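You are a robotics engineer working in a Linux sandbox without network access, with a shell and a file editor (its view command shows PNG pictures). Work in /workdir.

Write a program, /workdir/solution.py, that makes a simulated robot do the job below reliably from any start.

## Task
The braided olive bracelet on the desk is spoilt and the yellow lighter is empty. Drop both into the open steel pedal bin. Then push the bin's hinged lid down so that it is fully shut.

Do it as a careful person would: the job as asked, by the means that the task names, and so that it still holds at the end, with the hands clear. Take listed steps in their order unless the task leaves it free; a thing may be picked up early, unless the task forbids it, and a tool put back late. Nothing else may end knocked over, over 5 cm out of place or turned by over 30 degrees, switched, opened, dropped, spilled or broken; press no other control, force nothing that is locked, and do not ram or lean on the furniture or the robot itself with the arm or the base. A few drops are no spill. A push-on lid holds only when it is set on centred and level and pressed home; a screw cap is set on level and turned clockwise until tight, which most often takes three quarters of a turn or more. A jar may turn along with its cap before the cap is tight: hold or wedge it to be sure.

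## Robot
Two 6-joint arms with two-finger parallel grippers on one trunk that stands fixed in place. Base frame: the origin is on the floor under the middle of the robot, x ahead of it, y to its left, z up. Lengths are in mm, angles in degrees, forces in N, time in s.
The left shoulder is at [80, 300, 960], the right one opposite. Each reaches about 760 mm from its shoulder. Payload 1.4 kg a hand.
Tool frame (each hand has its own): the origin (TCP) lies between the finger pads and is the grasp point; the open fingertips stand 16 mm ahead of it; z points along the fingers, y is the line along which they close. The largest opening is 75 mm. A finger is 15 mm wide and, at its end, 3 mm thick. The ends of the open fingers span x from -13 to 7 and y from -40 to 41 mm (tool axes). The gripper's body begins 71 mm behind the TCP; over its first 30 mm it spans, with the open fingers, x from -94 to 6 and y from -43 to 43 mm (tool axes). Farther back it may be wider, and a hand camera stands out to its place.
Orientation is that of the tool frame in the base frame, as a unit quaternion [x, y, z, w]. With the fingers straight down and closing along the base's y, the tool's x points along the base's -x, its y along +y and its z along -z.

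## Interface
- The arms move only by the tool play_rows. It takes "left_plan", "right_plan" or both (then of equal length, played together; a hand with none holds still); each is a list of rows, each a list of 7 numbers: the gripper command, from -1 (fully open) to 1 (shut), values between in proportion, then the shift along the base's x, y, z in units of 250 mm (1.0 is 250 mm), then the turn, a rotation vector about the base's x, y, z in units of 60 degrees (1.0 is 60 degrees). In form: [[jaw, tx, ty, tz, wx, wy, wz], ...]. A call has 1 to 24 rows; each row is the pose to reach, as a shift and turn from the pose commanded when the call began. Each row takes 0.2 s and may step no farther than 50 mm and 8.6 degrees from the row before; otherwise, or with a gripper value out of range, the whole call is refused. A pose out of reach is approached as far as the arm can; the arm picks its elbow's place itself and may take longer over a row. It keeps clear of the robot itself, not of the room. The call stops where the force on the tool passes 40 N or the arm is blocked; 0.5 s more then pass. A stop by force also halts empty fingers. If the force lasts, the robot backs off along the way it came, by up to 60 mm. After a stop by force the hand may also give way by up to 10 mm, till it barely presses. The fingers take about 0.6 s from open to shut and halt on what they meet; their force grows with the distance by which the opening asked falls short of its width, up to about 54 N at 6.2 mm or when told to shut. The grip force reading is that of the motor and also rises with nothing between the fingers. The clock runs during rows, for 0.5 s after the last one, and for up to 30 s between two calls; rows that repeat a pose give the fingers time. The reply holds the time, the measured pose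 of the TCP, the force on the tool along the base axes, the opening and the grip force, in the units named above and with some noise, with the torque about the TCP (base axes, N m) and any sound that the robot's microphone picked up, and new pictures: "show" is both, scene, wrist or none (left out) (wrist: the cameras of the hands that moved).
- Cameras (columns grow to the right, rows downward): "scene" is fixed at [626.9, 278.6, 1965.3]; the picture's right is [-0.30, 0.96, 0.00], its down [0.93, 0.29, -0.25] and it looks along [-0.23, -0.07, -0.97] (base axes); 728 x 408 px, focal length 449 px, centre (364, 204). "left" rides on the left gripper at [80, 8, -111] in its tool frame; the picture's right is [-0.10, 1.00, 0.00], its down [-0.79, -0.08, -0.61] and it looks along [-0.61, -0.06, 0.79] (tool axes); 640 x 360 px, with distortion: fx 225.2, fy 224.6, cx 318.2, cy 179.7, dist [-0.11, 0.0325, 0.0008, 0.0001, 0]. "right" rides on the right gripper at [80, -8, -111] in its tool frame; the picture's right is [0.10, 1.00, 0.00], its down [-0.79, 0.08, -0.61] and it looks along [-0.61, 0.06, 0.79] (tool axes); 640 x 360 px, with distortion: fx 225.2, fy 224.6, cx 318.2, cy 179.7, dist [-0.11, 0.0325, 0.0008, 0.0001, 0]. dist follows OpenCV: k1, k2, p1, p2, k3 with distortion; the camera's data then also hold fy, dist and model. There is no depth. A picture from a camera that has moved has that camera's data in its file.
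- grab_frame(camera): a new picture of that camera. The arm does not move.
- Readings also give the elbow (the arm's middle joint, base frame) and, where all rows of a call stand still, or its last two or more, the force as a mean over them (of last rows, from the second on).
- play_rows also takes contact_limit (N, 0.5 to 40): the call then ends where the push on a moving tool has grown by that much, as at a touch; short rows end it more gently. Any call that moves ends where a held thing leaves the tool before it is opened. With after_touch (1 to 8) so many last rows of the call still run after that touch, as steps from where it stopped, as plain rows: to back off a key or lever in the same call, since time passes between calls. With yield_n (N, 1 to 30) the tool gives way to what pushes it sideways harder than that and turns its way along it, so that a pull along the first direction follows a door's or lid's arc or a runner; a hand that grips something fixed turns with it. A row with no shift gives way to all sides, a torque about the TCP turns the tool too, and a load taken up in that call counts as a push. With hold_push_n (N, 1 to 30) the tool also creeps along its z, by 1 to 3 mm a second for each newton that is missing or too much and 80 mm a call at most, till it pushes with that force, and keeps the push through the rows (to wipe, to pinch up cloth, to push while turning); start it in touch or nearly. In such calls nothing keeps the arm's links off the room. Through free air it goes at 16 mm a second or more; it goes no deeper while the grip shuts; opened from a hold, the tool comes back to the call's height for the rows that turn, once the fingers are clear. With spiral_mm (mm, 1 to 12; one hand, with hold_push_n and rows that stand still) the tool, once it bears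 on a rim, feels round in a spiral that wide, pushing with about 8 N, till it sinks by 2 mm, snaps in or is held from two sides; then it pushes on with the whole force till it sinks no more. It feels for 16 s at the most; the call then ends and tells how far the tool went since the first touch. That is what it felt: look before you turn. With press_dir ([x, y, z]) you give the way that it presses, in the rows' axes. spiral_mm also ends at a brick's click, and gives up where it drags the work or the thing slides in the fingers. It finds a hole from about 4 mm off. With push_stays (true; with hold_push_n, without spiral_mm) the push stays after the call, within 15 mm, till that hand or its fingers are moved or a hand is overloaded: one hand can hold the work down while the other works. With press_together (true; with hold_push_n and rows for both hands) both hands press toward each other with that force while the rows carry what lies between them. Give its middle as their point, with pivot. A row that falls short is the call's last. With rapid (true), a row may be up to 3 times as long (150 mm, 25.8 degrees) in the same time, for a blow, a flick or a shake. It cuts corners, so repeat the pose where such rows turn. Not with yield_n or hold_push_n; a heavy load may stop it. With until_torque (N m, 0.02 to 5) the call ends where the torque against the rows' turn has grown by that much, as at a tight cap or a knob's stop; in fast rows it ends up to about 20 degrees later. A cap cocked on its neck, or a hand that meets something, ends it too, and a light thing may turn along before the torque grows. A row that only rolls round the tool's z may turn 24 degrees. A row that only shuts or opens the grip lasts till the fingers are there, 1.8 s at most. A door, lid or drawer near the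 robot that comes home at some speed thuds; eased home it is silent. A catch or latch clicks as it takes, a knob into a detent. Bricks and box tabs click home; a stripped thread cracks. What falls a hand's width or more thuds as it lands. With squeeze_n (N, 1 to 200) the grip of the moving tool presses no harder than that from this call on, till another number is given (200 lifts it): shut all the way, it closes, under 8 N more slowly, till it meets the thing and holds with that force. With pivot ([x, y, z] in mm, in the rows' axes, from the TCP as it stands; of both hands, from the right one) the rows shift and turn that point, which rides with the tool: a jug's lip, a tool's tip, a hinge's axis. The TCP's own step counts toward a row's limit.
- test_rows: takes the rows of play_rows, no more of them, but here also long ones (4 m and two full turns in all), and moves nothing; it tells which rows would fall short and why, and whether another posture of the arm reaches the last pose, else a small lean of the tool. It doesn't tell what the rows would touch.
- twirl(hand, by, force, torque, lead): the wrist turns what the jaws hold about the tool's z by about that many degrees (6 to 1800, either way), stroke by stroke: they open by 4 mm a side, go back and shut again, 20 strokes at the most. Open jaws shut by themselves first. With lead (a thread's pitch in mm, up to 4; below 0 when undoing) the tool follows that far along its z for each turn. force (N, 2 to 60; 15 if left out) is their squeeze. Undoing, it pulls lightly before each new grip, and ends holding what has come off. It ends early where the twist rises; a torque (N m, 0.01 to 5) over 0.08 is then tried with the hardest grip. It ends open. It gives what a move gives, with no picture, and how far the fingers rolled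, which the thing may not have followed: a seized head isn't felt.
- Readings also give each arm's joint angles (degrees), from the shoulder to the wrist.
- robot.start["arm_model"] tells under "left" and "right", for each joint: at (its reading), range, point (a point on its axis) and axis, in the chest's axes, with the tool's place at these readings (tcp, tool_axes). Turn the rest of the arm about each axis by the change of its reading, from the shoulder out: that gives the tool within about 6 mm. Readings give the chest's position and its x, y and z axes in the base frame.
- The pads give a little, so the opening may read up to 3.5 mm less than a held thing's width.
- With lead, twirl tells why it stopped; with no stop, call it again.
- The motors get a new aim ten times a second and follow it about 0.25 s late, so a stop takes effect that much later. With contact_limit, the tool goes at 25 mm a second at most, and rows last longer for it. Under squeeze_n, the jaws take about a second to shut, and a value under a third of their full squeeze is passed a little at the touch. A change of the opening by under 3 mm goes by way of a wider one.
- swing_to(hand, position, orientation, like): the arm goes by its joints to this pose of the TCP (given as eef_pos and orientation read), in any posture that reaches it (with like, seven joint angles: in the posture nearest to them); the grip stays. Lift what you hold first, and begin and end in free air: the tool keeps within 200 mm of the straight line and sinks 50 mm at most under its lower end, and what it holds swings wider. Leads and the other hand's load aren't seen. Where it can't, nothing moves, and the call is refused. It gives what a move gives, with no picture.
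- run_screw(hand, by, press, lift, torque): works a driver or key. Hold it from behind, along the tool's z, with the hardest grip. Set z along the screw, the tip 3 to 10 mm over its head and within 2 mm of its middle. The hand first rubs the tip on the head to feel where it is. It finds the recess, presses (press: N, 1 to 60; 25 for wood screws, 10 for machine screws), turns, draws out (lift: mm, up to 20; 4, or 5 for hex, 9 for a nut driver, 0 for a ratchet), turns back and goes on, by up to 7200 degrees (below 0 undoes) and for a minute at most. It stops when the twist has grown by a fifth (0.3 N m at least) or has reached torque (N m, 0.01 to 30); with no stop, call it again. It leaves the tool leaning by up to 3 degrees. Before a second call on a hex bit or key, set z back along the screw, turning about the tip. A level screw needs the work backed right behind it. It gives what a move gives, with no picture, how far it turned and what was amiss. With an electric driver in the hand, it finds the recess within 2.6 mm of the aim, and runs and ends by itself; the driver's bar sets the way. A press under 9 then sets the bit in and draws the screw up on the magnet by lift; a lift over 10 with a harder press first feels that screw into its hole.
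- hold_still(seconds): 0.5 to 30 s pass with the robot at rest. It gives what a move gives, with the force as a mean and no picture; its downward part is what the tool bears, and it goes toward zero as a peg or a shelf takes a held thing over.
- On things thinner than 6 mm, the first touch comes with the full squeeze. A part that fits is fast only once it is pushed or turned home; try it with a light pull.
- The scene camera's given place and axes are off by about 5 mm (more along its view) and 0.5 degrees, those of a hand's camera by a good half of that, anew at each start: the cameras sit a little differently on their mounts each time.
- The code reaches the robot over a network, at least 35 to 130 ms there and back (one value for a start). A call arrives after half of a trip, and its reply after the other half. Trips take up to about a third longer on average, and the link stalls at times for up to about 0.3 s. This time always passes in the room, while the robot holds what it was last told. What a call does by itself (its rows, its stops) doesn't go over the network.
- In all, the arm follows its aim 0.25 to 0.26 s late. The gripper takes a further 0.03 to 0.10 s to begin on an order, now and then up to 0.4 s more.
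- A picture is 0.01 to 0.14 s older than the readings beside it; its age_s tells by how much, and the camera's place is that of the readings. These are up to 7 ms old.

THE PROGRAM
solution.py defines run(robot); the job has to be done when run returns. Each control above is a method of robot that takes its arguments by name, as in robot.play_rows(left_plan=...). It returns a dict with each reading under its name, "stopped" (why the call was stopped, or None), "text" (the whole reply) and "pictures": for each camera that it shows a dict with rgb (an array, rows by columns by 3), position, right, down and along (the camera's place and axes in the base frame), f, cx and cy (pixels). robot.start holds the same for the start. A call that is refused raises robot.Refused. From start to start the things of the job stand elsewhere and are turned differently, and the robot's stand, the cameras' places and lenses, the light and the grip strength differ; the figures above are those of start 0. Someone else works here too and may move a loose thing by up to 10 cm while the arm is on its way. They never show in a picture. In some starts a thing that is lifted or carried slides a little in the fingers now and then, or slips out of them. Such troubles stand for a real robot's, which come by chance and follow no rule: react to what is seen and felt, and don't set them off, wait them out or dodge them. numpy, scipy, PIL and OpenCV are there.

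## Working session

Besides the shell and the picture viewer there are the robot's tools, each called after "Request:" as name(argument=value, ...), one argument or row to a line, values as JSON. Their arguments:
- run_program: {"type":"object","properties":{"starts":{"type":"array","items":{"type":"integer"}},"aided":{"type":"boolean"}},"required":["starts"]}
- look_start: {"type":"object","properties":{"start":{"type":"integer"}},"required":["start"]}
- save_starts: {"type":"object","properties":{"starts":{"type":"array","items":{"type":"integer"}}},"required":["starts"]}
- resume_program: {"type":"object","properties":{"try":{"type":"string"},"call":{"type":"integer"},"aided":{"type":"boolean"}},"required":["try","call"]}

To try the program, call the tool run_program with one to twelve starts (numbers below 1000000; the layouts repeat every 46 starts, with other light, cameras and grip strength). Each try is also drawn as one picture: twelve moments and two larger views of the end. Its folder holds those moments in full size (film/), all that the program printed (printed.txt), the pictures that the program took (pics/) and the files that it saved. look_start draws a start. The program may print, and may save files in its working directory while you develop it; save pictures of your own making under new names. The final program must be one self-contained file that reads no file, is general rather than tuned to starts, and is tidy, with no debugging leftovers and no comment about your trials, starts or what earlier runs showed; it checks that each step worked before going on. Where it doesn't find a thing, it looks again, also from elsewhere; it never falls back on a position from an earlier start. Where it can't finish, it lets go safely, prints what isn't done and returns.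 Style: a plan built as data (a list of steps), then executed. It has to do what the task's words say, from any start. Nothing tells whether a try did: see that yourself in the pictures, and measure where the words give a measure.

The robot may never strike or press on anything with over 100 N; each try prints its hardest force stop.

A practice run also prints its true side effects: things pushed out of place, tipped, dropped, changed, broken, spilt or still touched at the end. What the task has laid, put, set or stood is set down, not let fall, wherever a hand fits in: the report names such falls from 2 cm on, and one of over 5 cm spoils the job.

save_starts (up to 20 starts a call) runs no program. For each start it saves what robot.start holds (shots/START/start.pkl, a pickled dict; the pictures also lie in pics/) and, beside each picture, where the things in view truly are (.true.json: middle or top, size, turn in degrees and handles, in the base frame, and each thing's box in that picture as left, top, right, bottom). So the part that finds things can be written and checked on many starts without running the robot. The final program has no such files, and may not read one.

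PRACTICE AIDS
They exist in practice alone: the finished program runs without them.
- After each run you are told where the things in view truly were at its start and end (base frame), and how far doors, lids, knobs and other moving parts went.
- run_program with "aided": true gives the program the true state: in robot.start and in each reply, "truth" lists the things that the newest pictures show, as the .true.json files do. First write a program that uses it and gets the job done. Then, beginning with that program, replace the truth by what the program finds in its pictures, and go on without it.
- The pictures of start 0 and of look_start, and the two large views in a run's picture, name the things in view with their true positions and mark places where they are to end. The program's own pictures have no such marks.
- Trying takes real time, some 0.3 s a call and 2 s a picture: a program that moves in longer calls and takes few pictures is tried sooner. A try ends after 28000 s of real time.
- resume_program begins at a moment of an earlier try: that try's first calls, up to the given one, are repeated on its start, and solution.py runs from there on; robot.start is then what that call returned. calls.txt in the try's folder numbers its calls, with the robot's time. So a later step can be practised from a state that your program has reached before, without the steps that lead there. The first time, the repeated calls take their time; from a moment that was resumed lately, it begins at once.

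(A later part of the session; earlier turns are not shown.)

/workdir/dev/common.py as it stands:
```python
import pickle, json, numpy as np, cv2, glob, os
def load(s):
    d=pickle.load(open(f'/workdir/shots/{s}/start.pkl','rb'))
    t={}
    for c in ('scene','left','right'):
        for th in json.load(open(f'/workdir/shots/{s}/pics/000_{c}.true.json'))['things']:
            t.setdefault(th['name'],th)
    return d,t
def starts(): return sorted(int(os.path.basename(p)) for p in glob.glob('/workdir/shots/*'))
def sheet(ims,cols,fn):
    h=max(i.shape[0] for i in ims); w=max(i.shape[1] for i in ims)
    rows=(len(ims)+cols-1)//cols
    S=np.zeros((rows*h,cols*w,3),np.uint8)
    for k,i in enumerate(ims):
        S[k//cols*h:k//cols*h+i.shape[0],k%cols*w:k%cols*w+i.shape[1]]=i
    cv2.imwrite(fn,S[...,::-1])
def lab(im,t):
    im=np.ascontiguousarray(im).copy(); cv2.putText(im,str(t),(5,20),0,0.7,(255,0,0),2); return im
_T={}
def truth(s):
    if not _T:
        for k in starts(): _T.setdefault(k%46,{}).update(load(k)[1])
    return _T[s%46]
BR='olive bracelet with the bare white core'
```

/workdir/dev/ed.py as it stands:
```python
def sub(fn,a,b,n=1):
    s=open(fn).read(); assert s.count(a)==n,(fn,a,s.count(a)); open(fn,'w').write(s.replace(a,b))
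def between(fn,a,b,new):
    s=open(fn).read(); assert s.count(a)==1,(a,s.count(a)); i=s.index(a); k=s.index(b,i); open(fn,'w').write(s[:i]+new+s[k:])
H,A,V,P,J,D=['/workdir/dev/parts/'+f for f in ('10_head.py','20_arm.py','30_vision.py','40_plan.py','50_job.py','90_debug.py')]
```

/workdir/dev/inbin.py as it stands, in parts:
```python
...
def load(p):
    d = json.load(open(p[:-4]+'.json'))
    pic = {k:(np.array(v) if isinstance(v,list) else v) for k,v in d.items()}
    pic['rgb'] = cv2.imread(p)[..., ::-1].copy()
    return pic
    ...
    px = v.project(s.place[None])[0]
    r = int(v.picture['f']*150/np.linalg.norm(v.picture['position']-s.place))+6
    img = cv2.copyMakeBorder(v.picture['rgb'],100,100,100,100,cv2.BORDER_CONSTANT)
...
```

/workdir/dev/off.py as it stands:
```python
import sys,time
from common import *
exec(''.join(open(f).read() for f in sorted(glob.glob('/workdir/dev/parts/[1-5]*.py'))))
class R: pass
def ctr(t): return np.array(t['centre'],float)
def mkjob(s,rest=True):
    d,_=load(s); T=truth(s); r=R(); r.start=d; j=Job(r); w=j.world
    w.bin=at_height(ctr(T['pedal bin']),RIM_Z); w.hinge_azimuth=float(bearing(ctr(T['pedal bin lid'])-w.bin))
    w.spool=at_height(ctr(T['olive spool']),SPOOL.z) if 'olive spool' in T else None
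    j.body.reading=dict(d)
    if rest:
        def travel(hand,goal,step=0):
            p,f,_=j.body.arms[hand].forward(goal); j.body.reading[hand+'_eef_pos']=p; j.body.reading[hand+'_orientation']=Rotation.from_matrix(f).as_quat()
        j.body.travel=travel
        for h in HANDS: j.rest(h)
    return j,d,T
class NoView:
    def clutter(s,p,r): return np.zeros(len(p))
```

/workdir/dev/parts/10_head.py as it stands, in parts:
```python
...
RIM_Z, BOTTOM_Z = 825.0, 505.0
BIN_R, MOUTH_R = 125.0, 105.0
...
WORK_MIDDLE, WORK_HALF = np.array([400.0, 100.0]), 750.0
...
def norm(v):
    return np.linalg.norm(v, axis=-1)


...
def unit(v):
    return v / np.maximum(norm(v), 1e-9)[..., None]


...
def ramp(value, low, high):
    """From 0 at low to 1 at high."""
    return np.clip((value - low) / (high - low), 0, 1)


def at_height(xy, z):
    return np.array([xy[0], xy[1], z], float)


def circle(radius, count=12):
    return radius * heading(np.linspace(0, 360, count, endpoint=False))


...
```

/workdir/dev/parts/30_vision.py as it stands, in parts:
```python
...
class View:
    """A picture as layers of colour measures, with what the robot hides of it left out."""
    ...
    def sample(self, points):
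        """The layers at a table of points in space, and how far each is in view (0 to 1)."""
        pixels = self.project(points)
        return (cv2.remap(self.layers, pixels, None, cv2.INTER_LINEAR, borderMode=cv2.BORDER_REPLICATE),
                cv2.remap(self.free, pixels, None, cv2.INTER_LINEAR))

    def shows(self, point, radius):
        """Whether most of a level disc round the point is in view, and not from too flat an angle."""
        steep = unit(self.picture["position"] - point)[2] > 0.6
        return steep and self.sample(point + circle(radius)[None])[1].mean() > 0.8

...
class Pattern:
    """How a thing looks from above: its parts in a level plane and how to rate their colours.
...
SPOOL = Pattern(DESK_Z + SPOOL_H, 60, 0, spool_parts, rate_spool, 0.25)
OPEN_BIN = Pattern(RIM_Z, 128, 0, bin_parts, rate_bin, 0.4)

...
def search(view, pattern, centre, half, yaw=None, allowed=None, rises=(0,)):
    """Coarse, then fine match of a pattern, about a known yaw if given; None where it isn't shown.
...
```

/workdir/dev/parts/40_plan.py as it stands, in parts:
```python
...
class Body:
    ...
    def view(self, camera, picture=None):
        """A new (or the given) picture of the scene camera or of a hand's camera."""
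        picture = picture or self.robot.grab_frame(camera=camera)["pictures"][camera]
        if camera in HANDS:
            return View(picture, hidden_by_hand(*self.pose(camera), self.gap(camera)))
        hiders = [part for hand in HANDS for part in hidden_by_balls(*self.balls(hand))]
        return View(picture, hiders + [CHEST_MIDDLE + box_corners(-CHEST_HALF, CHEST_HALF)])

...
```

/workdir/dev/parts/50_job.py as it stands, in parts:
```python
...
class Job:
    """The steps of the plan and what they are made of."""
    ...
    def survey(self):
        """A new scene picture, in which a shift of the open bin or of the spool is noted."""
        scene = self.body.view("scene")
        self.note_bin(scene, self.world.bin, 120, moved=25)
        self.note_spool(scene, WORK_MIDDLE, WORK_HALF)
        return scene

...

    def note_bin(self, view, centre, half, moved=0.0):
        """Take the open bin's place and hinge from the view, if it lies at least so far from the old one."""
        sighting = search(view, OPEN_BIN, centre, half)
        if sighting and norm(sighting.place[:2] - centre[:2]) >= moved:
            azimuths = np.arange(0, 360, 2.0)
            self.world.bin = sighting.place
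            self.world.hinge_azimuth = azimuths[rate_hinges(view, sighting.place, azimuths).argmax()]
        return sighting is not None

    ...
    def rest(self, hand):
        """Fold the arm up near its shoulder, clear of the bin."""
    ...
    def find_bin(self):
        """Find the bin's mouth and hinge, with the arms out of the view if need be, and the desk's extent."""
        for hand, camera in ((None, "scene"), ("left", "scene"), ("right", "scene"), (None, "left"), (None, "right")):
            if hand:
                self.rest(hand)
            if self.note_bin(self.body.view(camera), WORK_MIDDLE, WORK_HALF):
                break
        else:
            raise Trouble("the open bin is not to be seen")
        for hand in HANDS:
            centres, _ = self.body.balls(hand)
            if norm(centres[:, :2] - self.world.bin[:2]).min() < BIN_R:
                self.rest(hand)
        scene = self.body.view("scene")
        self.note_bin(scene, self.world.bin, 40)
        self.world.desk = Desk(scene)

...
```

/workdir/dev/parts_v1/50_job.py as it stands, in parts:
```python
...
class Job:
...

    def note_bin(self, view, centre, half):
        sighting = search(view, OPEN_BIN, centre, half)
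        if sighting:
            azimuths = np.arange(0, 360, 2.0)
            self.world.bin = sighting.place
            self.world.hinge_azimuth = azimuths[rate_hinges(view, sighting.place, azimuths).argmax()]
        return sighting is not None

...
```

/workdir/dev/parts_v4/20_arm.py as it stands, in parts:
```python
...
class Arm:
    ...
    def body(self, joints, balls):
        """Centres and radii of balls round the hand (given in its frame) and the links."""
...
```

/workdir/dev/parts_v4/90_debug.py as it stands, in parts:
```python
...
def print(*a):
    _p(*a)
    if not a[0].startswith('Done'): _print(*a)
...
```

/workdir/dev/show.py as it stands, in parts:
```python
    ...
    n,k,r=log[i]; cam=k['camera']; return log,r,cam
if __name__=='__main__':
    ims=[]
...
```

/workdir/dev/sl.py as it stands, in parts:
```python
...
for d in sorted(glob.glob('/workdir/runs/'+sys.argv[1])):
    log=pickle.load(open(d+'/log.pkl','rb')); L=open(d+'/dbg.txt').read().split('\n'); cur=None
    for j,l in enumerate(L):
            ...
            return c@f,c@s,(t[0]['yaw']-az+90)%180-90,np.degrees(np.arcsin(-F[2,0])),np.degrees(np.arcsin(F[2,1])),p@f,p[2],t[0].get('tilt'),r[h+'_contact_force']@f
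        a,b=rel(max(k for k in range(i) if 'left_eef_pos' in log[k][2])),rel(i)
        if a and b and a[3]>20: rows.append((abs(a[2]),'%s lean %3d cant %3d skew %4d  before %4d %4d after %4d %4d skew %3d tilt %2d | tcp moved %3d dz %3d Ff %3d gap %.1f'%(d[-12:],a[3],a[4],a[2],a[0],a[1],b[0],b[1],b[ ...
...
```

```bash
cd /workdir/dev; cat > b1.py <<'EOF'
from off import *
from multiprocessing import Pool
def one(s):
    j,d,T=mkjob(s,rest=False); true=j.world.bin.copy()
    v=j.body.view('scene',d['pictures']['scene']); bare=View(d['pictures']['scene'],[])
    f=search(v,replace(OPEN_BIN,enough=-1),WORK_MIDDLE,WORK_HALF)
    g=search(v,replace(OPEN_BIN,enough=-1),WORK_MIDDLE,WORK_HALF,allowed=lambda p: norm((p-true)[...,:2])>40)
    vis=v.sample(true+circle(BIN_R,36)[None])[1].mean(); inpic=bare.sample(true+circle(BIN_R,36)[None])[1].mean()
    j2,_,_=mkjob(s,rest=True); v2=j2.body.view('scene',d['pictures']['scene']); visrest=v2.sample(true+circle(BIN_R,36)[None])[1].mean()
    return s,norm((f.place-true)[:2]),f.score,g.score,vis,inpic,visrest,unit(v.picture['position']-true)[2]
if __name__=='__main__':
    S=sorted(int(x) for x in os.listdir('/workdir/shots'))
    with Pool(4) as p: R_=p.map(one,S)
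    A=np.array(R_); np.set_printoptions(suppress=True,precision=2,linewidth=150)
    print(len(A),'err max',A[:,1].max(),'min score',A[:,2].min(),'max false',A[:,3].max(),'min vis',A[:,4].min(),'min inpic',A[:,5].min(),'min visrest',A[:,6].min(),'steep',A[:,7].min())
    print(A[np.argsort(A[:,4])[:10]]); print(A[np.argsort(A[:,2]-A[:,3])[:10]]); print(A[np.argsort(A[:,6])[:6]])
EOF
sed -i '1a import os' b1.py; nproc; time python3 b1.py
```

```text
2
99 err max 28.160255680657446 min score 0.9841216802597046 max false 0.8185245990753174 min vis 0.5277777910232544 min inpic 1.0 min visrest 1.0 steep 0.6223039969471087
[[ 86.     4.     1.37   0.7    0.53   1.     1.     0.97]
 [ 83.     5.     1.06   0.73   0.55   1.     1.     0.96]
 [115.     8.06   1.07   0.58   0.64   1.     1.     0.98]
 [ 23.    13.04   1.06   0.41   0.66   1.     1.     0.98]
 [ 26.     5.     1.38   0.38   0.67   1.     1.     0.97]
 [ 72.    16.12   1.34   0.49   0.67   1.     1.     0.97]
 [ 25.     8.94   1.09   0.44   0.72   1.     1.     0.92]
 [ 40.    17.46   1.3    0.4    0.72   1.     1.     0.95]
 [ 69.    14.14   1.13   0.53   0.72   1.     1.     0.98]
 [117.    15.     1.06   0.73   0.72   1.     1.     0.93]]
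[[ 63.    13.34   1.13   0.82   1.     1.     1.     0.91]
 [117.    15.     1.06   0.73   0.72   1.     1.     0.93]
 [ 83.     5.     1.06   0.73   0.55   1.     1.     0.96]
 [ 24.     6.     0.98   0.63   1.     1.     1.     0.62]
 [ 22.    15.     1.11   0.75   1.     1.     1.     0.93]
 [ 41.     5.83   1.18   0.77   1.     1.     1.     0.9 ]
 [ 79.    10.3    1.12   0.71   1.     1.     1.     0.93]
 [ 97.     7.07   1.07   0.66   1.     1.     1.     0.98]
 [ 33.     6.     1.14   0.71   1.     1.     1.     0.93]
 [  0.    14.04   1.03   0.59   0.72   1.     1.     0.99]]
[[ 0.   14.04  1.03  0.59  0.72  1.    1.    0.99]
 [ 1.   14.76  1.29  0.5   1.    1.    1.    0.94]
 [ 2.    6.32  1.3   0.43  1.    1.    1.    0.94]
 [ 3.    5.66  1.22  0.39  1.    1.    1.    0.95]
 [ 4.    5.39  1.2   0.58  1.    1.    1.    0.93]
 [ 5.   17.03  1.21  0.42  1.    1.    1.    0.86]]
real	0m33.590s
user	0m50.866s
sys	0m14.097s
```

```bash
cd /workdir/dev; cat > b2.py <<'EOF'
import os
from off import *
from multiprocessing import Pool
def mk(lo,hi):
    def rate(inside,*sectors):
        rims, liners = sectors[::2], sectors[1::2]
        seen = np.array([np.minimum(rim.seen, liner.seen) for rim, liner in zip(rims, liners)])
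        bright = np.array([1 - liner.light / rim.light for rim, liner in zip(rims, liners)])
        mean = (bright * seen).sum(0) / np.maximum(seen.sum(0), 0.1)
        weakest = np.where(seen > 0.3, bright, 1).min(0)
        return np.maximum(mean + weakest, 0) * ramp(seen.mean(0), lo, hi) * ramp(-inside.light, -130, -90)
    return replace(OPEN_BIN,rate=rate,enough=-1)
VAR=[(0.25,0.45),(0.3,0.7),(0.3,0.9)]
def both(v,true,c,h):
    out=[]
    for lo,hi in VAR:
        P=mk(lo,hi)
        out+=[search(v,P,true,20).score, search(v,P,c,h,allowed=lambda p: norm((p-true)[...,:2])>45).score]
    return out
def one(s):
    j,d,T=mkjob(s,rest=False); true=j.world.bin.copy()
    v=j.body.view('scene',d['pictures']['scene'])
    return [s,v.sample(true+circle(BIN_R,36)[None])[1].mean()]+both(v,true,WORK_MIDDLE,WORK_HALF)
def run_(dn):
    log=pickle.load(open(dn+'/log.pkl','rb')); r=R(); r.start=log[0][2]; j=Job(r); out=[]
    T={t['name']:t for t in r.start['truth']}; true=at_height(T['pedal bin']['centre'],RIM_Z)
    for k,(name,a,rep) in enumerate(log):
        if 'left_eef_pos' in rep: j.body.reading=rep
        if name=='grab_frame' and a['camera']=='scene':
            lid=[t for t in rep['truth'] if t['name']=='pedal bin lid']
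            shut=lid and lid[0]['centre'][2]<870
            v=j.body.view('scene',rep['pictures']['scene']); vis=v.sample(true+circle(BIN_R,36)[None])[1].mean()
            if shut or vis<0.95: out.append([int(dn.split('start')[1]),k,bool(shut),vis]+both(v,true,true,120))
    return out
if __name__=='__main__':
    np.set_printoptions(suppress=True,precision=2,linewidth=150)
    with Pool(2) as p:
        A=np.array(p.map(one,starts()))
        for k,v in enumerate(VAR): print(v,'min true',A[:,2+2*k].min().round(2),'max false',A[:,3+2*k].max().round(2),'min margin',(A[:,2+2*k]-A[:,3+2*k]).min().round(2))
        print(A[np.argsort(A[:,1])[:6]]); print(A[np.argsort(-A[:,7])[:6]])
        B=np.array(sum(p.map(run_,sorted(glob.glob('/workdir/runs/01[4-8]*'))+['/workdir/runs/025_start226127']),[]),float)
    S=B[B[:,2]==1]; O=B[B[:,2]==0]
    print('shut',len(S),S[:,4:].max(0)); print('open',len(O))
    for k,v in enumerate(VAR):
        t,f=O[:,4+2*k],O[:,5+2*k]; print(v,'false wins',((f>t)&(f>0.4)).sum(),'max false',f.max().round(2))
    print(O[np.argsort(-O[:,9])[:10]])
EOF
time python3 b2.py
```

```text
(0.25, 0.45) min true 0.98 max false 0.82 min margin 0.31
(0.3, 0.7) min true 0.59 max false 0.67 min margin 0.12
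(0.3, 0.9) min true 0.4 max false 0.54 min margin 0.08
[[ 86.     0.53   1.37   0.7    0.76   0.6    0.5    0.4 ]
 [ 83.     0.55   1.06   0.73   0.59   0.48   0.4    0.32]
 [115.     0.64   1.07   0.58   0.76   0.37   0.51   0.23]
 [ 23.     0.66   1.06   0.41   0.95   0.33   0.63   0.3 ]
 [ 26.     0.67   1.38   0.38   1.2    0.37   0.8    0.36]
 [ 72.     0.67   1.34   0.49   0.97   0.48   0.65   0.32]]
[[48.    1.    1.13  0.54  1.13  0.54  1.13  0.54]
 [12.    1.    1.22  0.67  1.22  0.67  1.22  0.52]
 [79.    1.    1.12  0.71  1.12  0.51  1.12  0.51]
 [54.    1.    1.3   0.55  1.3   0.5   1.3   0.5 ]
 [85.    1.    1.14  0.64  1.14  0.64  1.14  0.49]
 [81.    1.    1.33  0.54  1.33  0.49  1.33  0.49]]
shut 122 [0.  0.3 0.  0.3 0.  0.3]
open 337
(0.25, 0.45) false wins 8 max false 0.91
(0.3, 0.7) false wins 11 max false 0.65
(0.3, 0.9) false wins 0 max false 0.49
[[  9.    20.     0.     0.71   1.2    0.49   1.13   0.49   0.75   0.49]
 [249.    42.     0.     0.76   0.86   0.63   0.86   0.63   0.61   0.45]
 [249.    22.     0.     0.76   0.84   0.65   0.84   0.65   0.61   0.45]
 [249.    23.     0.     0.76   0.84   0.65   0.84   0.65   0.61   0.45]
 [233.    24.     0.     0.82   0.88   0.58   0.88   0.58   0.68   0.43]
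 [249.    40.     0.     0.82   0.86   0.54   0.86   0.54   0.69   0.42]
 [233.    30.     0.     0.83   0.91   0.6    0.91   0.6    0.63   0.41]
 [ 32.    37.     0.     0.92   1.12   0.41   1.12   0.41   1.12   0.41]
 [233.    31.     0.     0.83   0.9    0.59   0.9    0.59   0.63   0.41]
 [ 32.    20.     0.     0.72   1.23   0.42   1.1    0.42   0.74   0.4 ]]
real	2m26.639s
user	4m4.298s
sys	0m39.430s
```

```bash
cd /workdir/dev; cp -r parts parts_v5; cat > e40.py <<'EOF'
from ed import *
sub(V,'OPEN_BIN = Pattern(RIM_Z, 128, 0, bin_parts, rate_bin, 0.4)','OPEN_BIN = Pattern(RIM_Z, 128, 0, bin_parts, rate_bin, 0.6)')
sub(J,'''        """A new scene picture, in which a shift of the open bin or of the spool is noted."""
        scene = self.body.view("scene")
        self.note_bin(scene, self.world.bin, 120, moved=25)
''','''        """A new scene picture. Notes a shift of the spool, and of the bin if its place is plainly empty."""
        scene = self.body.view("scene")
        if scene.shows(self.world.bin, BIN_R) and not search(scene, OPEN_BIN, self.world.bin, 16):
            self.note_bin(scene, self.world.bin, 120)
''')
sub(J,'''    def note_bin(self, view, centre, half, moved=0.0):
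        """Take the open bin's place and hinge from the view, if it lies at least so far from the old one."""
        sighting = search(view, OPEN_BIN, centre, half)
        if sighting and norm(sighting.place[:2] - centre[:2]) >= moved:
''','''    def note_bin(self, view, centre, half):
        """Take the open bin's place and hinge from the view; tells whether it shows them."""
        sighting = search(view, OPEN_BIN, centre, half)
        if sighting:
''')
sub(J,'''            if self.note_bin(self.body.view(camera), WORK_MIDDLE, WORK_HALF):
                break
''','''            view = self.body.view(camera)
            if self.note_bin(view, WORK_MIDDLE, WORK_HALF):
                break
''')
sub(J,'''            if norm(centres[:, :2] - self.world.bin[:2]).min() < BIN_R:
                self.rest(hand)
        scene = self.body.view("scene")
        self.note_bin(scene, self.world.bin, 40)
''','''            if norm(centres[:, :2] - self.world.bin[:2]).min() < BIN_R or not view.shows(self.world.bin, BIN_R):
                self.rest(hand)
        scene = self.body.view("scene")
        self.note_bin(scene, WORK_MIDDLE, WORK_HALF)
''')
EOF
python3 e40.py && bash build.sh && diff parts_v5/50_job.py parts/50_job.py | head -60
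cat > b3.py <<'EOF'
from off import *
from multiprocessing import Pool
def run_(dn):
    log=pickle.load(open(dn+'/log.pkl','rb')); r=R(); r.start=log[0][2]; j=Job(r)
    T={t['name']:t for t in r.start['truth']}; true=at_height(T['pedal bin']['centre'],RIM_Z)
    j.note_spool=lambda *a: None; n=0; jumps=0
    for k,(name,a,rep) in enumerate(log):
        if 'left_eef_pos' in rep: j.body.reading=rep
        if name=='grab_frame' and a['camera']=='scene':
            lid=[t for t in rep['truth'] if t['name']=='pedal bin lid']
            if lid and lid[0]['centre'][2]<870: break
            r.grab_frame=lambda camera: rep
            if n<2: j.note_bin(j.body.view('scene'),WORK_MIDDLE,WORK_HALF); b=j.world.bin.copy()
            else:
                j.survey(); jumps+=norm(j.world.bin-b)>0
            n+=1
    return dn[14:],n,int(jumps),round(float(norm((j.world.bin-true)[:2])))
if __name__=='__main__':
    with Pool(2) as p: A=p.map(run_,sorted(glob.glob('/workdir/runs/01[4-8]*'))+['/workdir/runs/025_start226127'])
    print(sum(a[1] for a in A),'frames; jumps',[a for a in A if a[2]],'max err',max(a[3] for a in A),A[-1])
EOF
time python3 b3.py
python3 - <<'EOF'
import numpy as np
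r=np.random.default_rng(4242); print(r.integers(1000,999999,120).tolist())
EOF
```

```text
114c114
<         """A new scene picture, in which a shift of the open bin or of the spool is noted."""
---
>         """A new scene picture. Notes a shift of the spool, and of the bin if its place is plainly empty."""
116c116,117
<         self.note_bin(scene, self.world.bin, 120, moved=25)
---
>         if scene.shows(self.world.bin, BIN_R) and not search(scene, OPEN_BIN, self.world.bin, 16):
>             self.note_bin(scene, self.world.bin, 120)
164,165c165,166
<     def note_bin(self, view, centre, half, moved=0.0):
<         """Take the open bin's place and hinge from the view, if it lies at least so far from the old one."""
---
>     def note_bin(self, view, centre, half):
>         """Take the open bin's place and hinge from the view; tells whether it shows them."""
167c168
<         if sighting and norm(sighting.place[:2] - centre[:2]) >= moved:
---
>         if sighting:
503c504,505
<             if self.note_bin(self.body.view(camera), WORK_MIDDLE, WORK_HALF):
---
>             view = self.body.view(camera)
>             if self.note_bin(view, WORK_MIDDLE, WORK_HALF):
509c511
<             if norm(centres[:, :2] - self.world.bin[:2]).min() < BIN_R:
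---
>             if norm(centres[:, :2] - self.world.bin[:2]).min() < BIN_R or not view.shows(self.world.bin, BIN_R):
512c514
<         self.note_bin(scene, self.world.bin, 40)
---
>         self.note_bin(scene, WORK_MIDDLE, WORK_HALF)
800 frames; jumps [] max err 27 ('025_start226127', 38, 0, 10)
[475165, 782468, 855997, 671814, 104190, 238143, 712886, 180281, 850425, 347276, 30132, 152957, 133078, 312117, 944223, 239767, 920109, 544013, 934953, 917789, 30712, 444820, 539067, 760523, 732379, 575704, 655860, 512371, 43975, 657502, 825376, 946782, 445038, 915387, 57525, 720513, 828734, 123631, 268525, 909431, 614065, 713568, 314510, 353949, 427502, 222145, 939489, 914163, 706357, 815870, 129112, 340972, 720929, 962854, 295297, 684102, 468695, 37362, 503467, 385503, 101071, 142944, 294703, 354849, 258521, 967750, 940623, 595990, 528759, 396393, 579587, 184694, 598988, 278147, 559933, 718525, 114783, 917091, 511057, 423498, 71751, 184340, 438794, 501246, 234131, 823717, 286426, 364047, 713044, 489337, 993665, 572092, 652608, 873393, 465559, 696753, 967486, 827675, 915811, 235547, 747386, 361470, 106856, 8865, 26764, 992847, 101792, 138802, 754289, 718011, 30102, 783269, 167901, 817239, 22765, 238324, 212512, 297108, 136779, 645273]
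real	0m45.509s
user	1m11.636s
sys	0m15.820s
```

Request:
run_program(
  starts=[226127,86,83,475165,782468,855997,671814,104190,238143,712886,180281,850425],
  aided=true,
)

```text
start 226127: the program ran to its end; ended at 105 s after 58 calls; force stops 0; side effects: none; picture: runs/026_start226127/film.png
truly, at the start (base frame, mm): olive bracelet with the bare white core middle [120.0, 543.0, 760.0], turned 39.0 degrees; pedal bin middle [516.0, 233.0, 652.0], turned -170.0 degrees; yellow lighter middle [369.0, 499.0, 756.0], turned 59.0 degrees; pedal bin lid middle [542.0, 88.0, 954.0], turned to 94.0 degrees (shut 0.0, open 94.0); lighter button middle [356.0, 465.0, 755.0], slid to -0.0 (shut 0.0, open 4.0); bracelet tail middle [67.0, 445.0, 733.0]; pedal middle [490.0, 381.0, 519.0], turned to -0.0 degrees (shut 0.0, open 6.0); loose spool end middle [291.0, 668.0, 755.0]; olive spool middle [233.0, 682.0, 818.0], turned -45.0 degrees; black chair middle [575.0, 200.0, 414.0], turned -135.0 degrees
truly, at the end (base frame, mm): pedal bin middle [516.0, 233.0, 652.0], turned -170.0 degrees; yellow lighter middle [540.0, 263.0, 510.0], turned 28.0 degrees; pedal bin lid middle [516.0, 234.0, 843.0], turned to -0.0 degrees (shut 0.0, open 94.0); olive spool middle [233.0, 682.0, 818.0], turned -45.0 degrees; loose spool end middle [291.0, 668.0, 755.0]; cracked phone middle [-17.0, 640.0, 754.0], turned -47.0 degrees
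truly, parts that move: pedal bin lid turns from 0 (shut) to 94 (open) degrees: 94 at the start, -0 to 94 on the way, -0 at the end; lighter button slides from 0 (shut) to 4 (open) mm: -0 at the start, -0 to -0 on the way, -0 at the end; pedal turns from 0 (shut) to 6 (open) degrees: -0 at the start, -0 to -0 on the way, -0 at the end

start 86: the program ran to its end; ended at 113 s after 65 calls; force stops 0; side effects: none; picture: runs/026_start86/film.png
truly, at the start (base frame, mm): olive bracelet with the bare white core middle [464.0, 306.0, 760.0], turned -171.0 degrees; pedal bin middle [480.0, -200.0, 652.0], turned 145.0 degrees; yellow lighter middle [583.0, 55.0, 756.0], turned 96.0 degrees; pedal bin lid middle [395.0, -321.0, 954.0], turned to 94.0 degrees (shut 0.0, open 94.0); olive spool middle [597.0, 317.0, 818.0], turned -90.0 degrees; cracked phone middle [391.0, 465.0, 754.0], turned -92.0 degrees; bracelet tail middle [573.0, 366.0, 752.0]; loose spool end middle [628.0, 267.0, 755.0]; lighter button middle [593.0, 20.0, 755.0], slid to -0.0 (shut 0.0, open 4.0); cord offcut middle [537.0, 597.0, 752.0]; cord offcut middle [574.0, 593.0, 752.0]; black chair middle [498.0, -265.0, 414.0], turned -180.0 degrees; pedal middle [566.0, -77.0, 519.0], turned to -0.0 degrees (shut 0.0, open 6.0)
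truly, at the end (base frame, mm): pedal bin middle [480.0, -200.0, 652.0], turned 145.0 degrees; yellow lighter middle [472.0, -176.0, 510.0], turned 91.0 degrees; pedal bin lid middle [481.0, -199.0, 843.0], turned to -0.0 degrees (shut 0.0, open 94.0); cracked phone middle [391.0, 465.0, 754.0], turned -92.0 degrees; olive spool middle [597.0, 317.0, 818.0], turned -90.0 degrees; loose spool end middle [628.0, 267.0, 755.0]; cord offcut middle [537.0, 597.0, 752.0]
truly, parts that move: pedal bin lid turns from 0 (shut) to 94 (open) degrees: 94 at the start, -0 to 94 on the way, -0 at the end; lighter button slides from 0 (shut) to 4 (open) mm: -0 at the start, -0 to -0 on the way, -0 at the end; pedal turns from 0 (shut) to 6 (open) degrees: -0 at the start, -0 to -0 on the way, -0 at the end

start 83: the program ran to its end; ended at 100 s after 58 calls; force stops 0; side effects: none; picture: runs/026_start83/film.png
truly, at the start (base frame, mm): olive bracelet with the bare white core middle [120.0, 543.0, 760.0], turned 39.0 degrees; pedal bin middle [516.0, 233.0, 652.0], turned -170.0 degrees; yellow lighter middle [369.0, 499.0, 756.0], turned 59.0 degrees; pedal bin lid middle [542.0, 88.0, 954.0], turned to 94.0 degrees (shut 0.0, open 94.0); lighter button middle [356.0, 465.0, 755.0], slid to -0.0 (shut 0.0, open 4.0); pedal middle [490.0, 381.0, 519.0], turned to -0.0 degrees (shut 0.0, open 6.0); olive spool middle [233.0, 682.0, 818.0], turned -45.0 degrees; black chair middle [575.0, 200.0, 414.0], turned -135.0 degrees
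truly, at the end (base frame, mm): pedal bin middle [516.0, 233.0, 652.0], turned -170.0 degrees; yellow lighter middle [501.0, 227.0, 527.0], turned 64.0 degrees; pedal bin lid middle [516.0, 234.0, 843.0], turned to -0.0 degrees (shut 0.0, open 94.0); olive spool middle [233.0, 682.0, 818.0], turned -45.0 degrees; loose spool end middle [291.0, 668.0, 755.0]; cracked phone middle [-17.0, 640.0, 754.0], turned -47.0 degrees
truly, parts that move: pedal bin lid turns from 0 (shut) to 94 (open) degrees: 94 at the start, -0 to 94 on the way, -0 at the end; lighter button slides from 0 (shut) to 4 (open) mm: -0 at the start, -0 to -0 on the way, -0 at the end; pedal turns from 0 (shut) to 6 (open) degrees: -0 at the start, -0 to -0 on the way, -0 at the end

start 475165: the program ran to its end; ended at 101 s after 59 calls; force stops 0; side effects: none; picture: runs/026_start475165/film.png
truly, at the start (base frame, mm): olive bracelet with the bare white core middle [494.0, 397.0, 760.0], turned -90.0 degrees; pedal bin middle [480.0, -150.0, 652.0], turned 145.0 degrees; yellow lighter middle [452.0, 284.0, 756.0], turned 151.0 degrees; pedal bin lid middle [395.0, -271.0, 954.0], turned to 94.0 degrees (shut 0.0, open 94.0); cracked phone middle [391.0, 515.0, 754.0], turned -92.0 degrees; bracelet tail middle [453.0, 515.0, 752.0]; olive spool middle [597.0, 367.0, 818.0], turned -90.0 degrees; lighter button middle [487.0, 272.0, 755.0], slid to -0.0 (shut 0.0, open 4.0); black chair middle [498.0, -215.0, 414.0], turned -180.0 degrees
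truly, at the end (base frame, mm): pedal bin middle [480.0, -150.0, 652.0], turned 145.0 degrees; yellow lighter middle [491.0, -151.0, 519.0], turned 4.0 degrees; pedal bin lid middle [481.0, -149.0, 843.0], turned to -0.0 degrees (shut 0.0, open 94.0); cracked phone middle [391.0, 515.0, 754.0], turned -92.0 degrees; olive spool middle [597.0, 367.0, 818.0], turned -90.0 degrees; loose spool end middle [628.0, 317.0, 755.0]
truly, parts that move: pedal bin lid turns from 0 (shut) to 94 (open) degrees: 94 at the start, -0 to 94 on the way, -0 at the end; lighter button slides from 0 (shut) to 4 (open) mm: -0 at the start, -0 to -0 on the way, -0 at the end; pedal turns from 0 (shut) to 6 (open) degrees: -0 at the start, -0 to -0 on the way, -0 at the end

start 782468: the program ran to its end; ended at 98 s after 56 calls; force stops 0; side effects: none; picture: runs/026_start782468/film.png
truly, at the start (base frame, mm): olive bracelet with the bare white core middle [641.0, 508.0, 760.0], turned -14.0 degrees; pedal bin middle [580.0, -150.0, 652.0], turned 145.0 degrees; yellow lighter middle [457.0, 219.0, 756.0], turned -158.0 degrees; pedal bin lid middle [495.0, -271.0, 954.0], turned to 94.0 degrees (shut 0.0, open 94.0); cracked phone middle [491.0, 515.0, 754.0], turned -92.0 degrees; bracelet tail middle [558.0, 523.0, 752.0]; cord offcut middle [637.0, 647.0, 752.0]; lighter button middle [488.0, 238.0, 755.0], slid to -0.0 (shut 0.0, open 4.0); olive spool middle [697.0, 367.0, 818.0], turned -90.0 degrees
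truly, at the end (base frame, mm): pedal bin middle [580.0, -150.0, 652.0], turned 145.0 degrees; yellow lighter middle [654.0, -150.0, 510.0], turned -177.0 degrees; pedal bin lid middle [581.0, -149.0, 843.0], turned to -0.0 degrees (shut 0.0, open 94.0); cracked phone middle [491.0, 515.0, 754.0], turned -92.0 degrees; olive spool middle [697.0, 367.0, 818.0], turned -90.0 degrees
truly, parts that move: pedal bin lid turns from 0 (shut) to 94 (open) degrees: 94 at the start, -0 to 94 on the way, -0 at the end; lighter button slides from 0 (shut) to 4 (open) mm: -0 at the start, -0 to -0 on the way, -0 at the end

start 855997: the program ran to its end; ended at 120 s after 60 calls; force stops 0; side effects: none; picture: runs/026_start855997/film.png
truly, at the start (base frame, mm): olive bracelet with the bare white core middle [281.0, 206.0, 760.0], turned -45.0 degrees; pedal bin middle [658.0, -191.0, 652.0], turned -170.0 degrees; yellow lighter middle [523.0, 55.0, 756.0], turned -100.0 degrees; pedal bin lid middle [684.0, -337.0, 954.0], turned to 94.0 degrees (shut 0.0, open 94.0); olive spool middle [375.0, 257.0, 818.0], turned -45.0 degrees; loose spool end middle [432.0, 244.0, 755.0]; lighter button middle [523.0, 92.0, 755.0], slid to -0.0 (shut 0.0, open 4.0); bracelet tail middle [168.0, 260.0, 752.0]; cord offcut middle [134.0, 413.0, 752.0]; cracked phone middle [125.0, 216.0, 754.0], turned -47.0 degrees
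truly, at the end (base frame, mm): pedal bin middle [658.0, -191.0, 652.0], turned -170.0 degrees; yellow lighter middle [632.0, -282.0, 544.0], turned -19.0 degrees; pedal bin lid middle [658.0, -190.0, 843.0], turned to -0.0 degrees (shut 0.0, open 94.0); olive spool middle [375.0, 257.0, 818.0], turned -45.0 degrees; loose spool end middle [432.0, 244.0, 755.0]; cracked phone middle [125.0, 216.0, 754.0], turned -47.0 degrees; cord offcut middle [134.0, 413.0, 752.0]
truly, parts that move: pedal bin lid turns from 0 (shut) to 94 (open) degrees: 94 at the start, -0 to 94 on the way, -0 at the end; lighter button slides from 0 (shut) to 4 (open) mm: -0 at the start, -0 to -0 on the way, -0 at the end; phone side key slides from 0 (shut) to 2 (open) mm: -0 at the start, -0 to -0 on the way, -0 at the end; pedal turns from 0 (shut) to 6 (open) degrees: -0 at the start, -0 to -0 on the way, -0 at the end

start 671814: the program ran to its end; ended at 98 s after 57 calls; force stops 0; side effects: none; picture: runs/026_start671814/film.png
truly, at the start (base frame, mm): olive bracelet with the bare white core middle [494.0, 397.0, 760.0], turned -90.0 degrees; pedal bin middle [480.0, -150.0, 652.0], turned 145.0 degrees; yellow lighter middle [403.0, 144.0, 756.0], turned 88.0 degrees; pedal bin lid middle [395.0, -271.0, 954.0], turned to 94.0 degrees (shut 0.0, open 94.0); cracked phone middle [391.0, 515.0, 754.0], turned -92.0 degrees; bracelet tail middle [453.0, 515.0, 752.0]; olive spool middle [597.0, 367.0, 818.0], turned -90.0 degrees; black chair middle [498.0, -215.0, 414.0], turned -180.0 degrees; lighter button middle [408.0, 108.0, 755.0], slid to -0.0 (shut 0.0, open 4.0)
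truly, at the end (base frame, mm): pedal bin middle [480.0, -150.0, 652.0], turned 145.0 degrees; yellow lighter middle [493.0, -135.0, 510.0], turned 19.0 degrees; pedal bin lid middle [481.0, -149.0, 843.0], turned to -0.0 degrees (shut 0.0, open 94.0); cracked phone middle [391.0, 515.0, 754.0], turned -92.0 degrees; olive spool middle [597.0, 367.0, 818.0], turned -90.0 degrees; loose spool end middle [628.0, 317.0, 755.0]
truly, parts that move: pedal bin lid turns from 0 (shut) to 94 (open) degrees: 94 at the start, -0 to 94 on the way, -0 at the end; lighter button slides from 0 (shut) to 4 (open) mm: -0 at the start, -0 to -0 on the way, -0 at the end; pedal turns from 0 (shut) to 6 (open) degrees: -0 at the start, -0 to -0 on the way, -0 at the end

start 104190: the program ran to its end; ended at 107 s after 61 calls; force stops 0; side effects: none; picture: runs/026_start104190/film.png
truly, at the start (base frame, mm): olive bracelet with the bare white core middle [143.0, 563.0, 760.0], turned -137.0 degrees; pedal bin middle [516.0, 233.0, 652.0], turned -170.0 degrees; yellow lighter middle [223.0, 398.0, 756.0], turned -48.0 degrees; pedal bin lid middle [542.0, 88.0, 954.0], turned to 94.0 degrees (shut 0.0, open 94.0); pedal middle [490.0, 381.0, 519.0], turned to -0.0 degrees (shut 0.0, open 6.0); loose spool end middle [291.0, 668.0, 755.0]; olive spool middle [233.0, 682.0, 818.0], turned -45.0 degrees; black chair middle [575.0, 200.0, 414.0], turned -135.0 degrees
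truly, at the end (base frame, mm): pedal bin middle [516.0, 233.0, 652.0], turned -170.0 degrees; yellow lighter middle [522.0, 293.0, 518.0], turned -121.0 degrees; pedal bin lid middle [516.0, 234.0, 843.0], turned to -0.0 degrees (shut 0.0, open 94.0); olive spool middle [233.0, 682.0, 818.0], turned -45.0 degrees; loose spool end middle [291.0, 668.0, 755.0]; cracked phone middle [-17.0, 640.0, 754.0], turned -47.0 degrees
truly, parts that move: pedal bin lid turns from 0 (shut) to 94 (open) degrees: 94 at the start, -0 to 94 on the way, -0 at the end; pedal turns from 0 (shut) to 6 (open) degrees: -0 at the start, -0 to -0 on the way, -0 at the end; lighter button slides from 0 (shut) to 4 (open) mm: -0 at the start, -0 to -0 on the way, -0 at the end

start 238143: the program ran to its end; ended at 106 s after 62 calls; force stops 0; side effects: none; picture: runs/026_start238143/film.png
truly, at the start (base frame, mm): olive bracelet with the bare white core middle [614.0, 458.0, 760.0], turned -37.0 degrees; pedal bin middle [530.0, -200.0, 652.0], turned 145.0 degrees; yellow lighter middle [654.0, 61.0, 756.0], turned 55.0 degrees; pedal bin lid middle [445.0, -321.0, 954.0], turned to 94.0 degrees (shut 0.0, open 94.0); cracked phone middle [441.0, 465.0, 754.0], turned -92.0 degrees; bracelet tail middle [513.0, 477.0, 752.0]; cord offcut middle [587.0, 597.0, 752.0]; cord offcut middle [624.0, 593.0, 752.0]; olive spool middle [647.0, 317.0, 818.0], turned -90.0 degrees; loose spool end middle [678.0, 267.0, 755.0]
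truly, at the end (base frame, mm): pedal bin middle [530.0, -200.0, 652.0], turned 145.0 degrees; yellow lighter middle [531.0, -212.0, 519.0], turned 13.0 degrees; pedal bin lid middle [531.0, -199.0, 843.0], turned to -0.0 degrees (shut 0.0, open 94.0); cracked phone middle [441.0, 465.0, 754.0], turned -92.0 degrees; olive spool middle [647.0, 317.0, 818.0], turned -90.0 degrees; loose spool end middle [678.0, 267.0, 755.0]
truly, parts that move: pedal bin lid turns from 0 (shut) to 94 (open) degrees: 94 at the start, -0 to 94 on the way, -0 at the end; lighter button slides from 0 (shut) to 4 (open) mm: -0 at the start, -0 to -0 on the way, -0 at the end

start 712886: the program ran to its end; ended at 102 s after 62 calls; force stops 0; side effects: none; picture: runs/026_start712886/film.png
truly, at the start (base frame, mm): olive bracelet with the bare white core middle [456.0, 342.0, 760.0], turned 78.0 degrees; pedal bin middle [480.0, -150.0, 652.0], turned 145.0 degrees; yellow lighter middle [410.0, 174.0, 756.0], turned -105.0 degrees; pedal bin lid middle [395.0, -271.0, 954.0], turned to 94.0 degrees (shut 0.0, open 94.0); lighter button middle [414.0, 211.0, 755.0], slid to -0.0 (shut 0.0, open 4.0); bracelet tail middle [473.0, 219.0, 752.0]; olive spool middle [597.0, 367.0, 818.0], turned -90.0 degrees; cracked phone middle [391.0, 515.0, 754.0], turned -92.0 degrees; loose spool end middle [628.0, 317.0, 755.0]; cord offcut middle [537.0, 647.0, 752.0]; cord offcut middle [574.0, 643.0, 752.0]; black chair middle [498.0, -215.0, 414.0], turned -180.0 degrees
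truly, at the end (base frame, mm): pedal bin middle [480.0, -150.0, 652.0], turned 145.0 degrees; yellow lighter middle [495.0, -223.0, 521.0], turned 102.0 degrees; pedal bin lid middle [481.0, -149.0, 843.0], turned to -0.0 degrees (shut 0.0, open 94.0); cracked phone middle [391.0, 515.0, 754.0], turned -92.0 degrees; olive spool middle [597.0, 367.0, 818.0], turned -90.0 degrees
truly, parts that move: pedal bin lid turns from 0 (shut) to 94 (open) degrees: 94 at the start, -0 to 94 on the way, -0 at the end; lighter button slides from 0 (shut) to 4 (open) mm: -0 at the start, -0 to -0 on the way, -0 at the end; pedal turns from 0 (shut) to 6 (open) degrees: -0 at the start, -0 to -0 on the way, -0 at the end

start 180281: the program ran to its end; ended at 112 s after 65 calls; force stops 0; side effects: none; picture: runs/026_start180281/film.png
truly, at the start (base frame, mm): olive bracelet with the bare white core middle [461.0, 341.0, 760.0], turned -8.0 degrees; pedal bin middle [480.0, -150.0, 652.0], turned 145.0 degrees; yellow lighter middle [568.0, 133.0, 756.0], turned 116.0 degrees; pedal bin lid middle [395.0, -271.0, 954.0], turned to 94.0 degrees (shut 0.0, open 94.0); bracelet tail middle [340.0, 316.0, 748.0]; olive spool middle [597.0, 367.0, 818.0], turned -90.0 degrees; cracked phone middle [391.0, 515.0, 754.0], turned -92.0 degrees; loose spool end middle [628.0, 317.0, 755.0]; cord offcut middle [537.0, 647.0, 752.0]; cord offcut middle [574.0, 643.0, 752.0]; black chair middle [498.0, -215.0, 414.0], turned -180.0 degrees
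truly, at the end (base frame, mm): pedal bin middle [480.0, -150.0, 652.0], turned 145.0 degrees; yellow lighter middle [539.0, -120.0, 510.0], turned 144.0 degrees; pedal bin lid middle [481.0, -149.0, 843.0], turned to -0.0 degrees (shut 0.0, open 94.0); cracked phone middle [391.0, 515.0, 754.0], turned -92.0 degrees; olive spool middle [597.0, 367.0, 818.0], turned -90.0 degrees
truly, parts that move: pedal bin lid turns from 0 (shut) to 94 (open) degrees: 94 at the start, -0 to 94 on the way, -0 at the end; pedal turns from 0 (shut) to 6 (open) degrees: -0 at the start, -0 to -0 on the way, -0 at the end; lighter button slides from 0 (shut) to 4 (open) mm: -0 at the start, -0 to -0 on the way, -0 at the end

start 850425: the program ran to its end; ended at 103 s after 60 calls; force stops 0; side effects: none; picture: runs/026_start850425/film.png
truly, at the start (base frame, mm): olive bracelet with the bare white core middle [97.0, 512.0, 760.0], turned -130.0 degrees; pedal bin middle [481.0, 198.0, 652.0], turned -170.0 degrees; yellow lighter middle [226.0, 414.0, 756.0], turned 38.0 degrees; pedal bin lid middle [507.0, 52.0, 954.0], turned to 94.0 degrees (shut 0.0, open 94.0); pedal middle [455.0, 346.0, 519.0], turned to -0.0 degrees (shut 0.0, open 6.0); loose spool end middle [256.0, 633.0, 755.0]; olive spool middle [198.0, 646.0, 818.0], turned -45.0 degrees; black chair middle [539.0, 164.0, 414.0], turned -135.0 degrees
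truly, at the end (base frame, mm): pedal bin middle [481.0, 198.0, 652.0], turned -170.0 degrees; yellow lighter middle [477.0, 183.0, 519.0], turned 59.0 degrees; pedal bin lid middle [481.0, 199.0, 843.0], turned to -0.0 degrees (shut 0.0, open 94.0); olive spool middle [198.0, 646.0, 818.0], turned -45.0 degrees; loose spool end middle [256.0, 633.0, 755.0]; phone side key middle [-20.0, 628.0, 754.0], slid to -0.0 (shut 0.0, open 2.0); cracked phone middle [-52.0, 605.0, 754.0], turned -47.0 degrees
truly, parts that move: pedal bin lid turns from 0 (shut) to 94 (open) degrees: 94 at the start, -0 to 94 on the way, -0 at the end; pedal turns from 0 (shut) to 6 (open) degrees: -0 at the start, -0 to -0 on the way, -0 at the end; lighter button slides from 0 (shut) to 4 (open) mm: -0 at the start, -0 to -0 on the way, -0 at the end; phone side key slides from 0 (shut) to 2 (open) mm: -0 at the start, -0 to -0 on the way, -0 at the end
```

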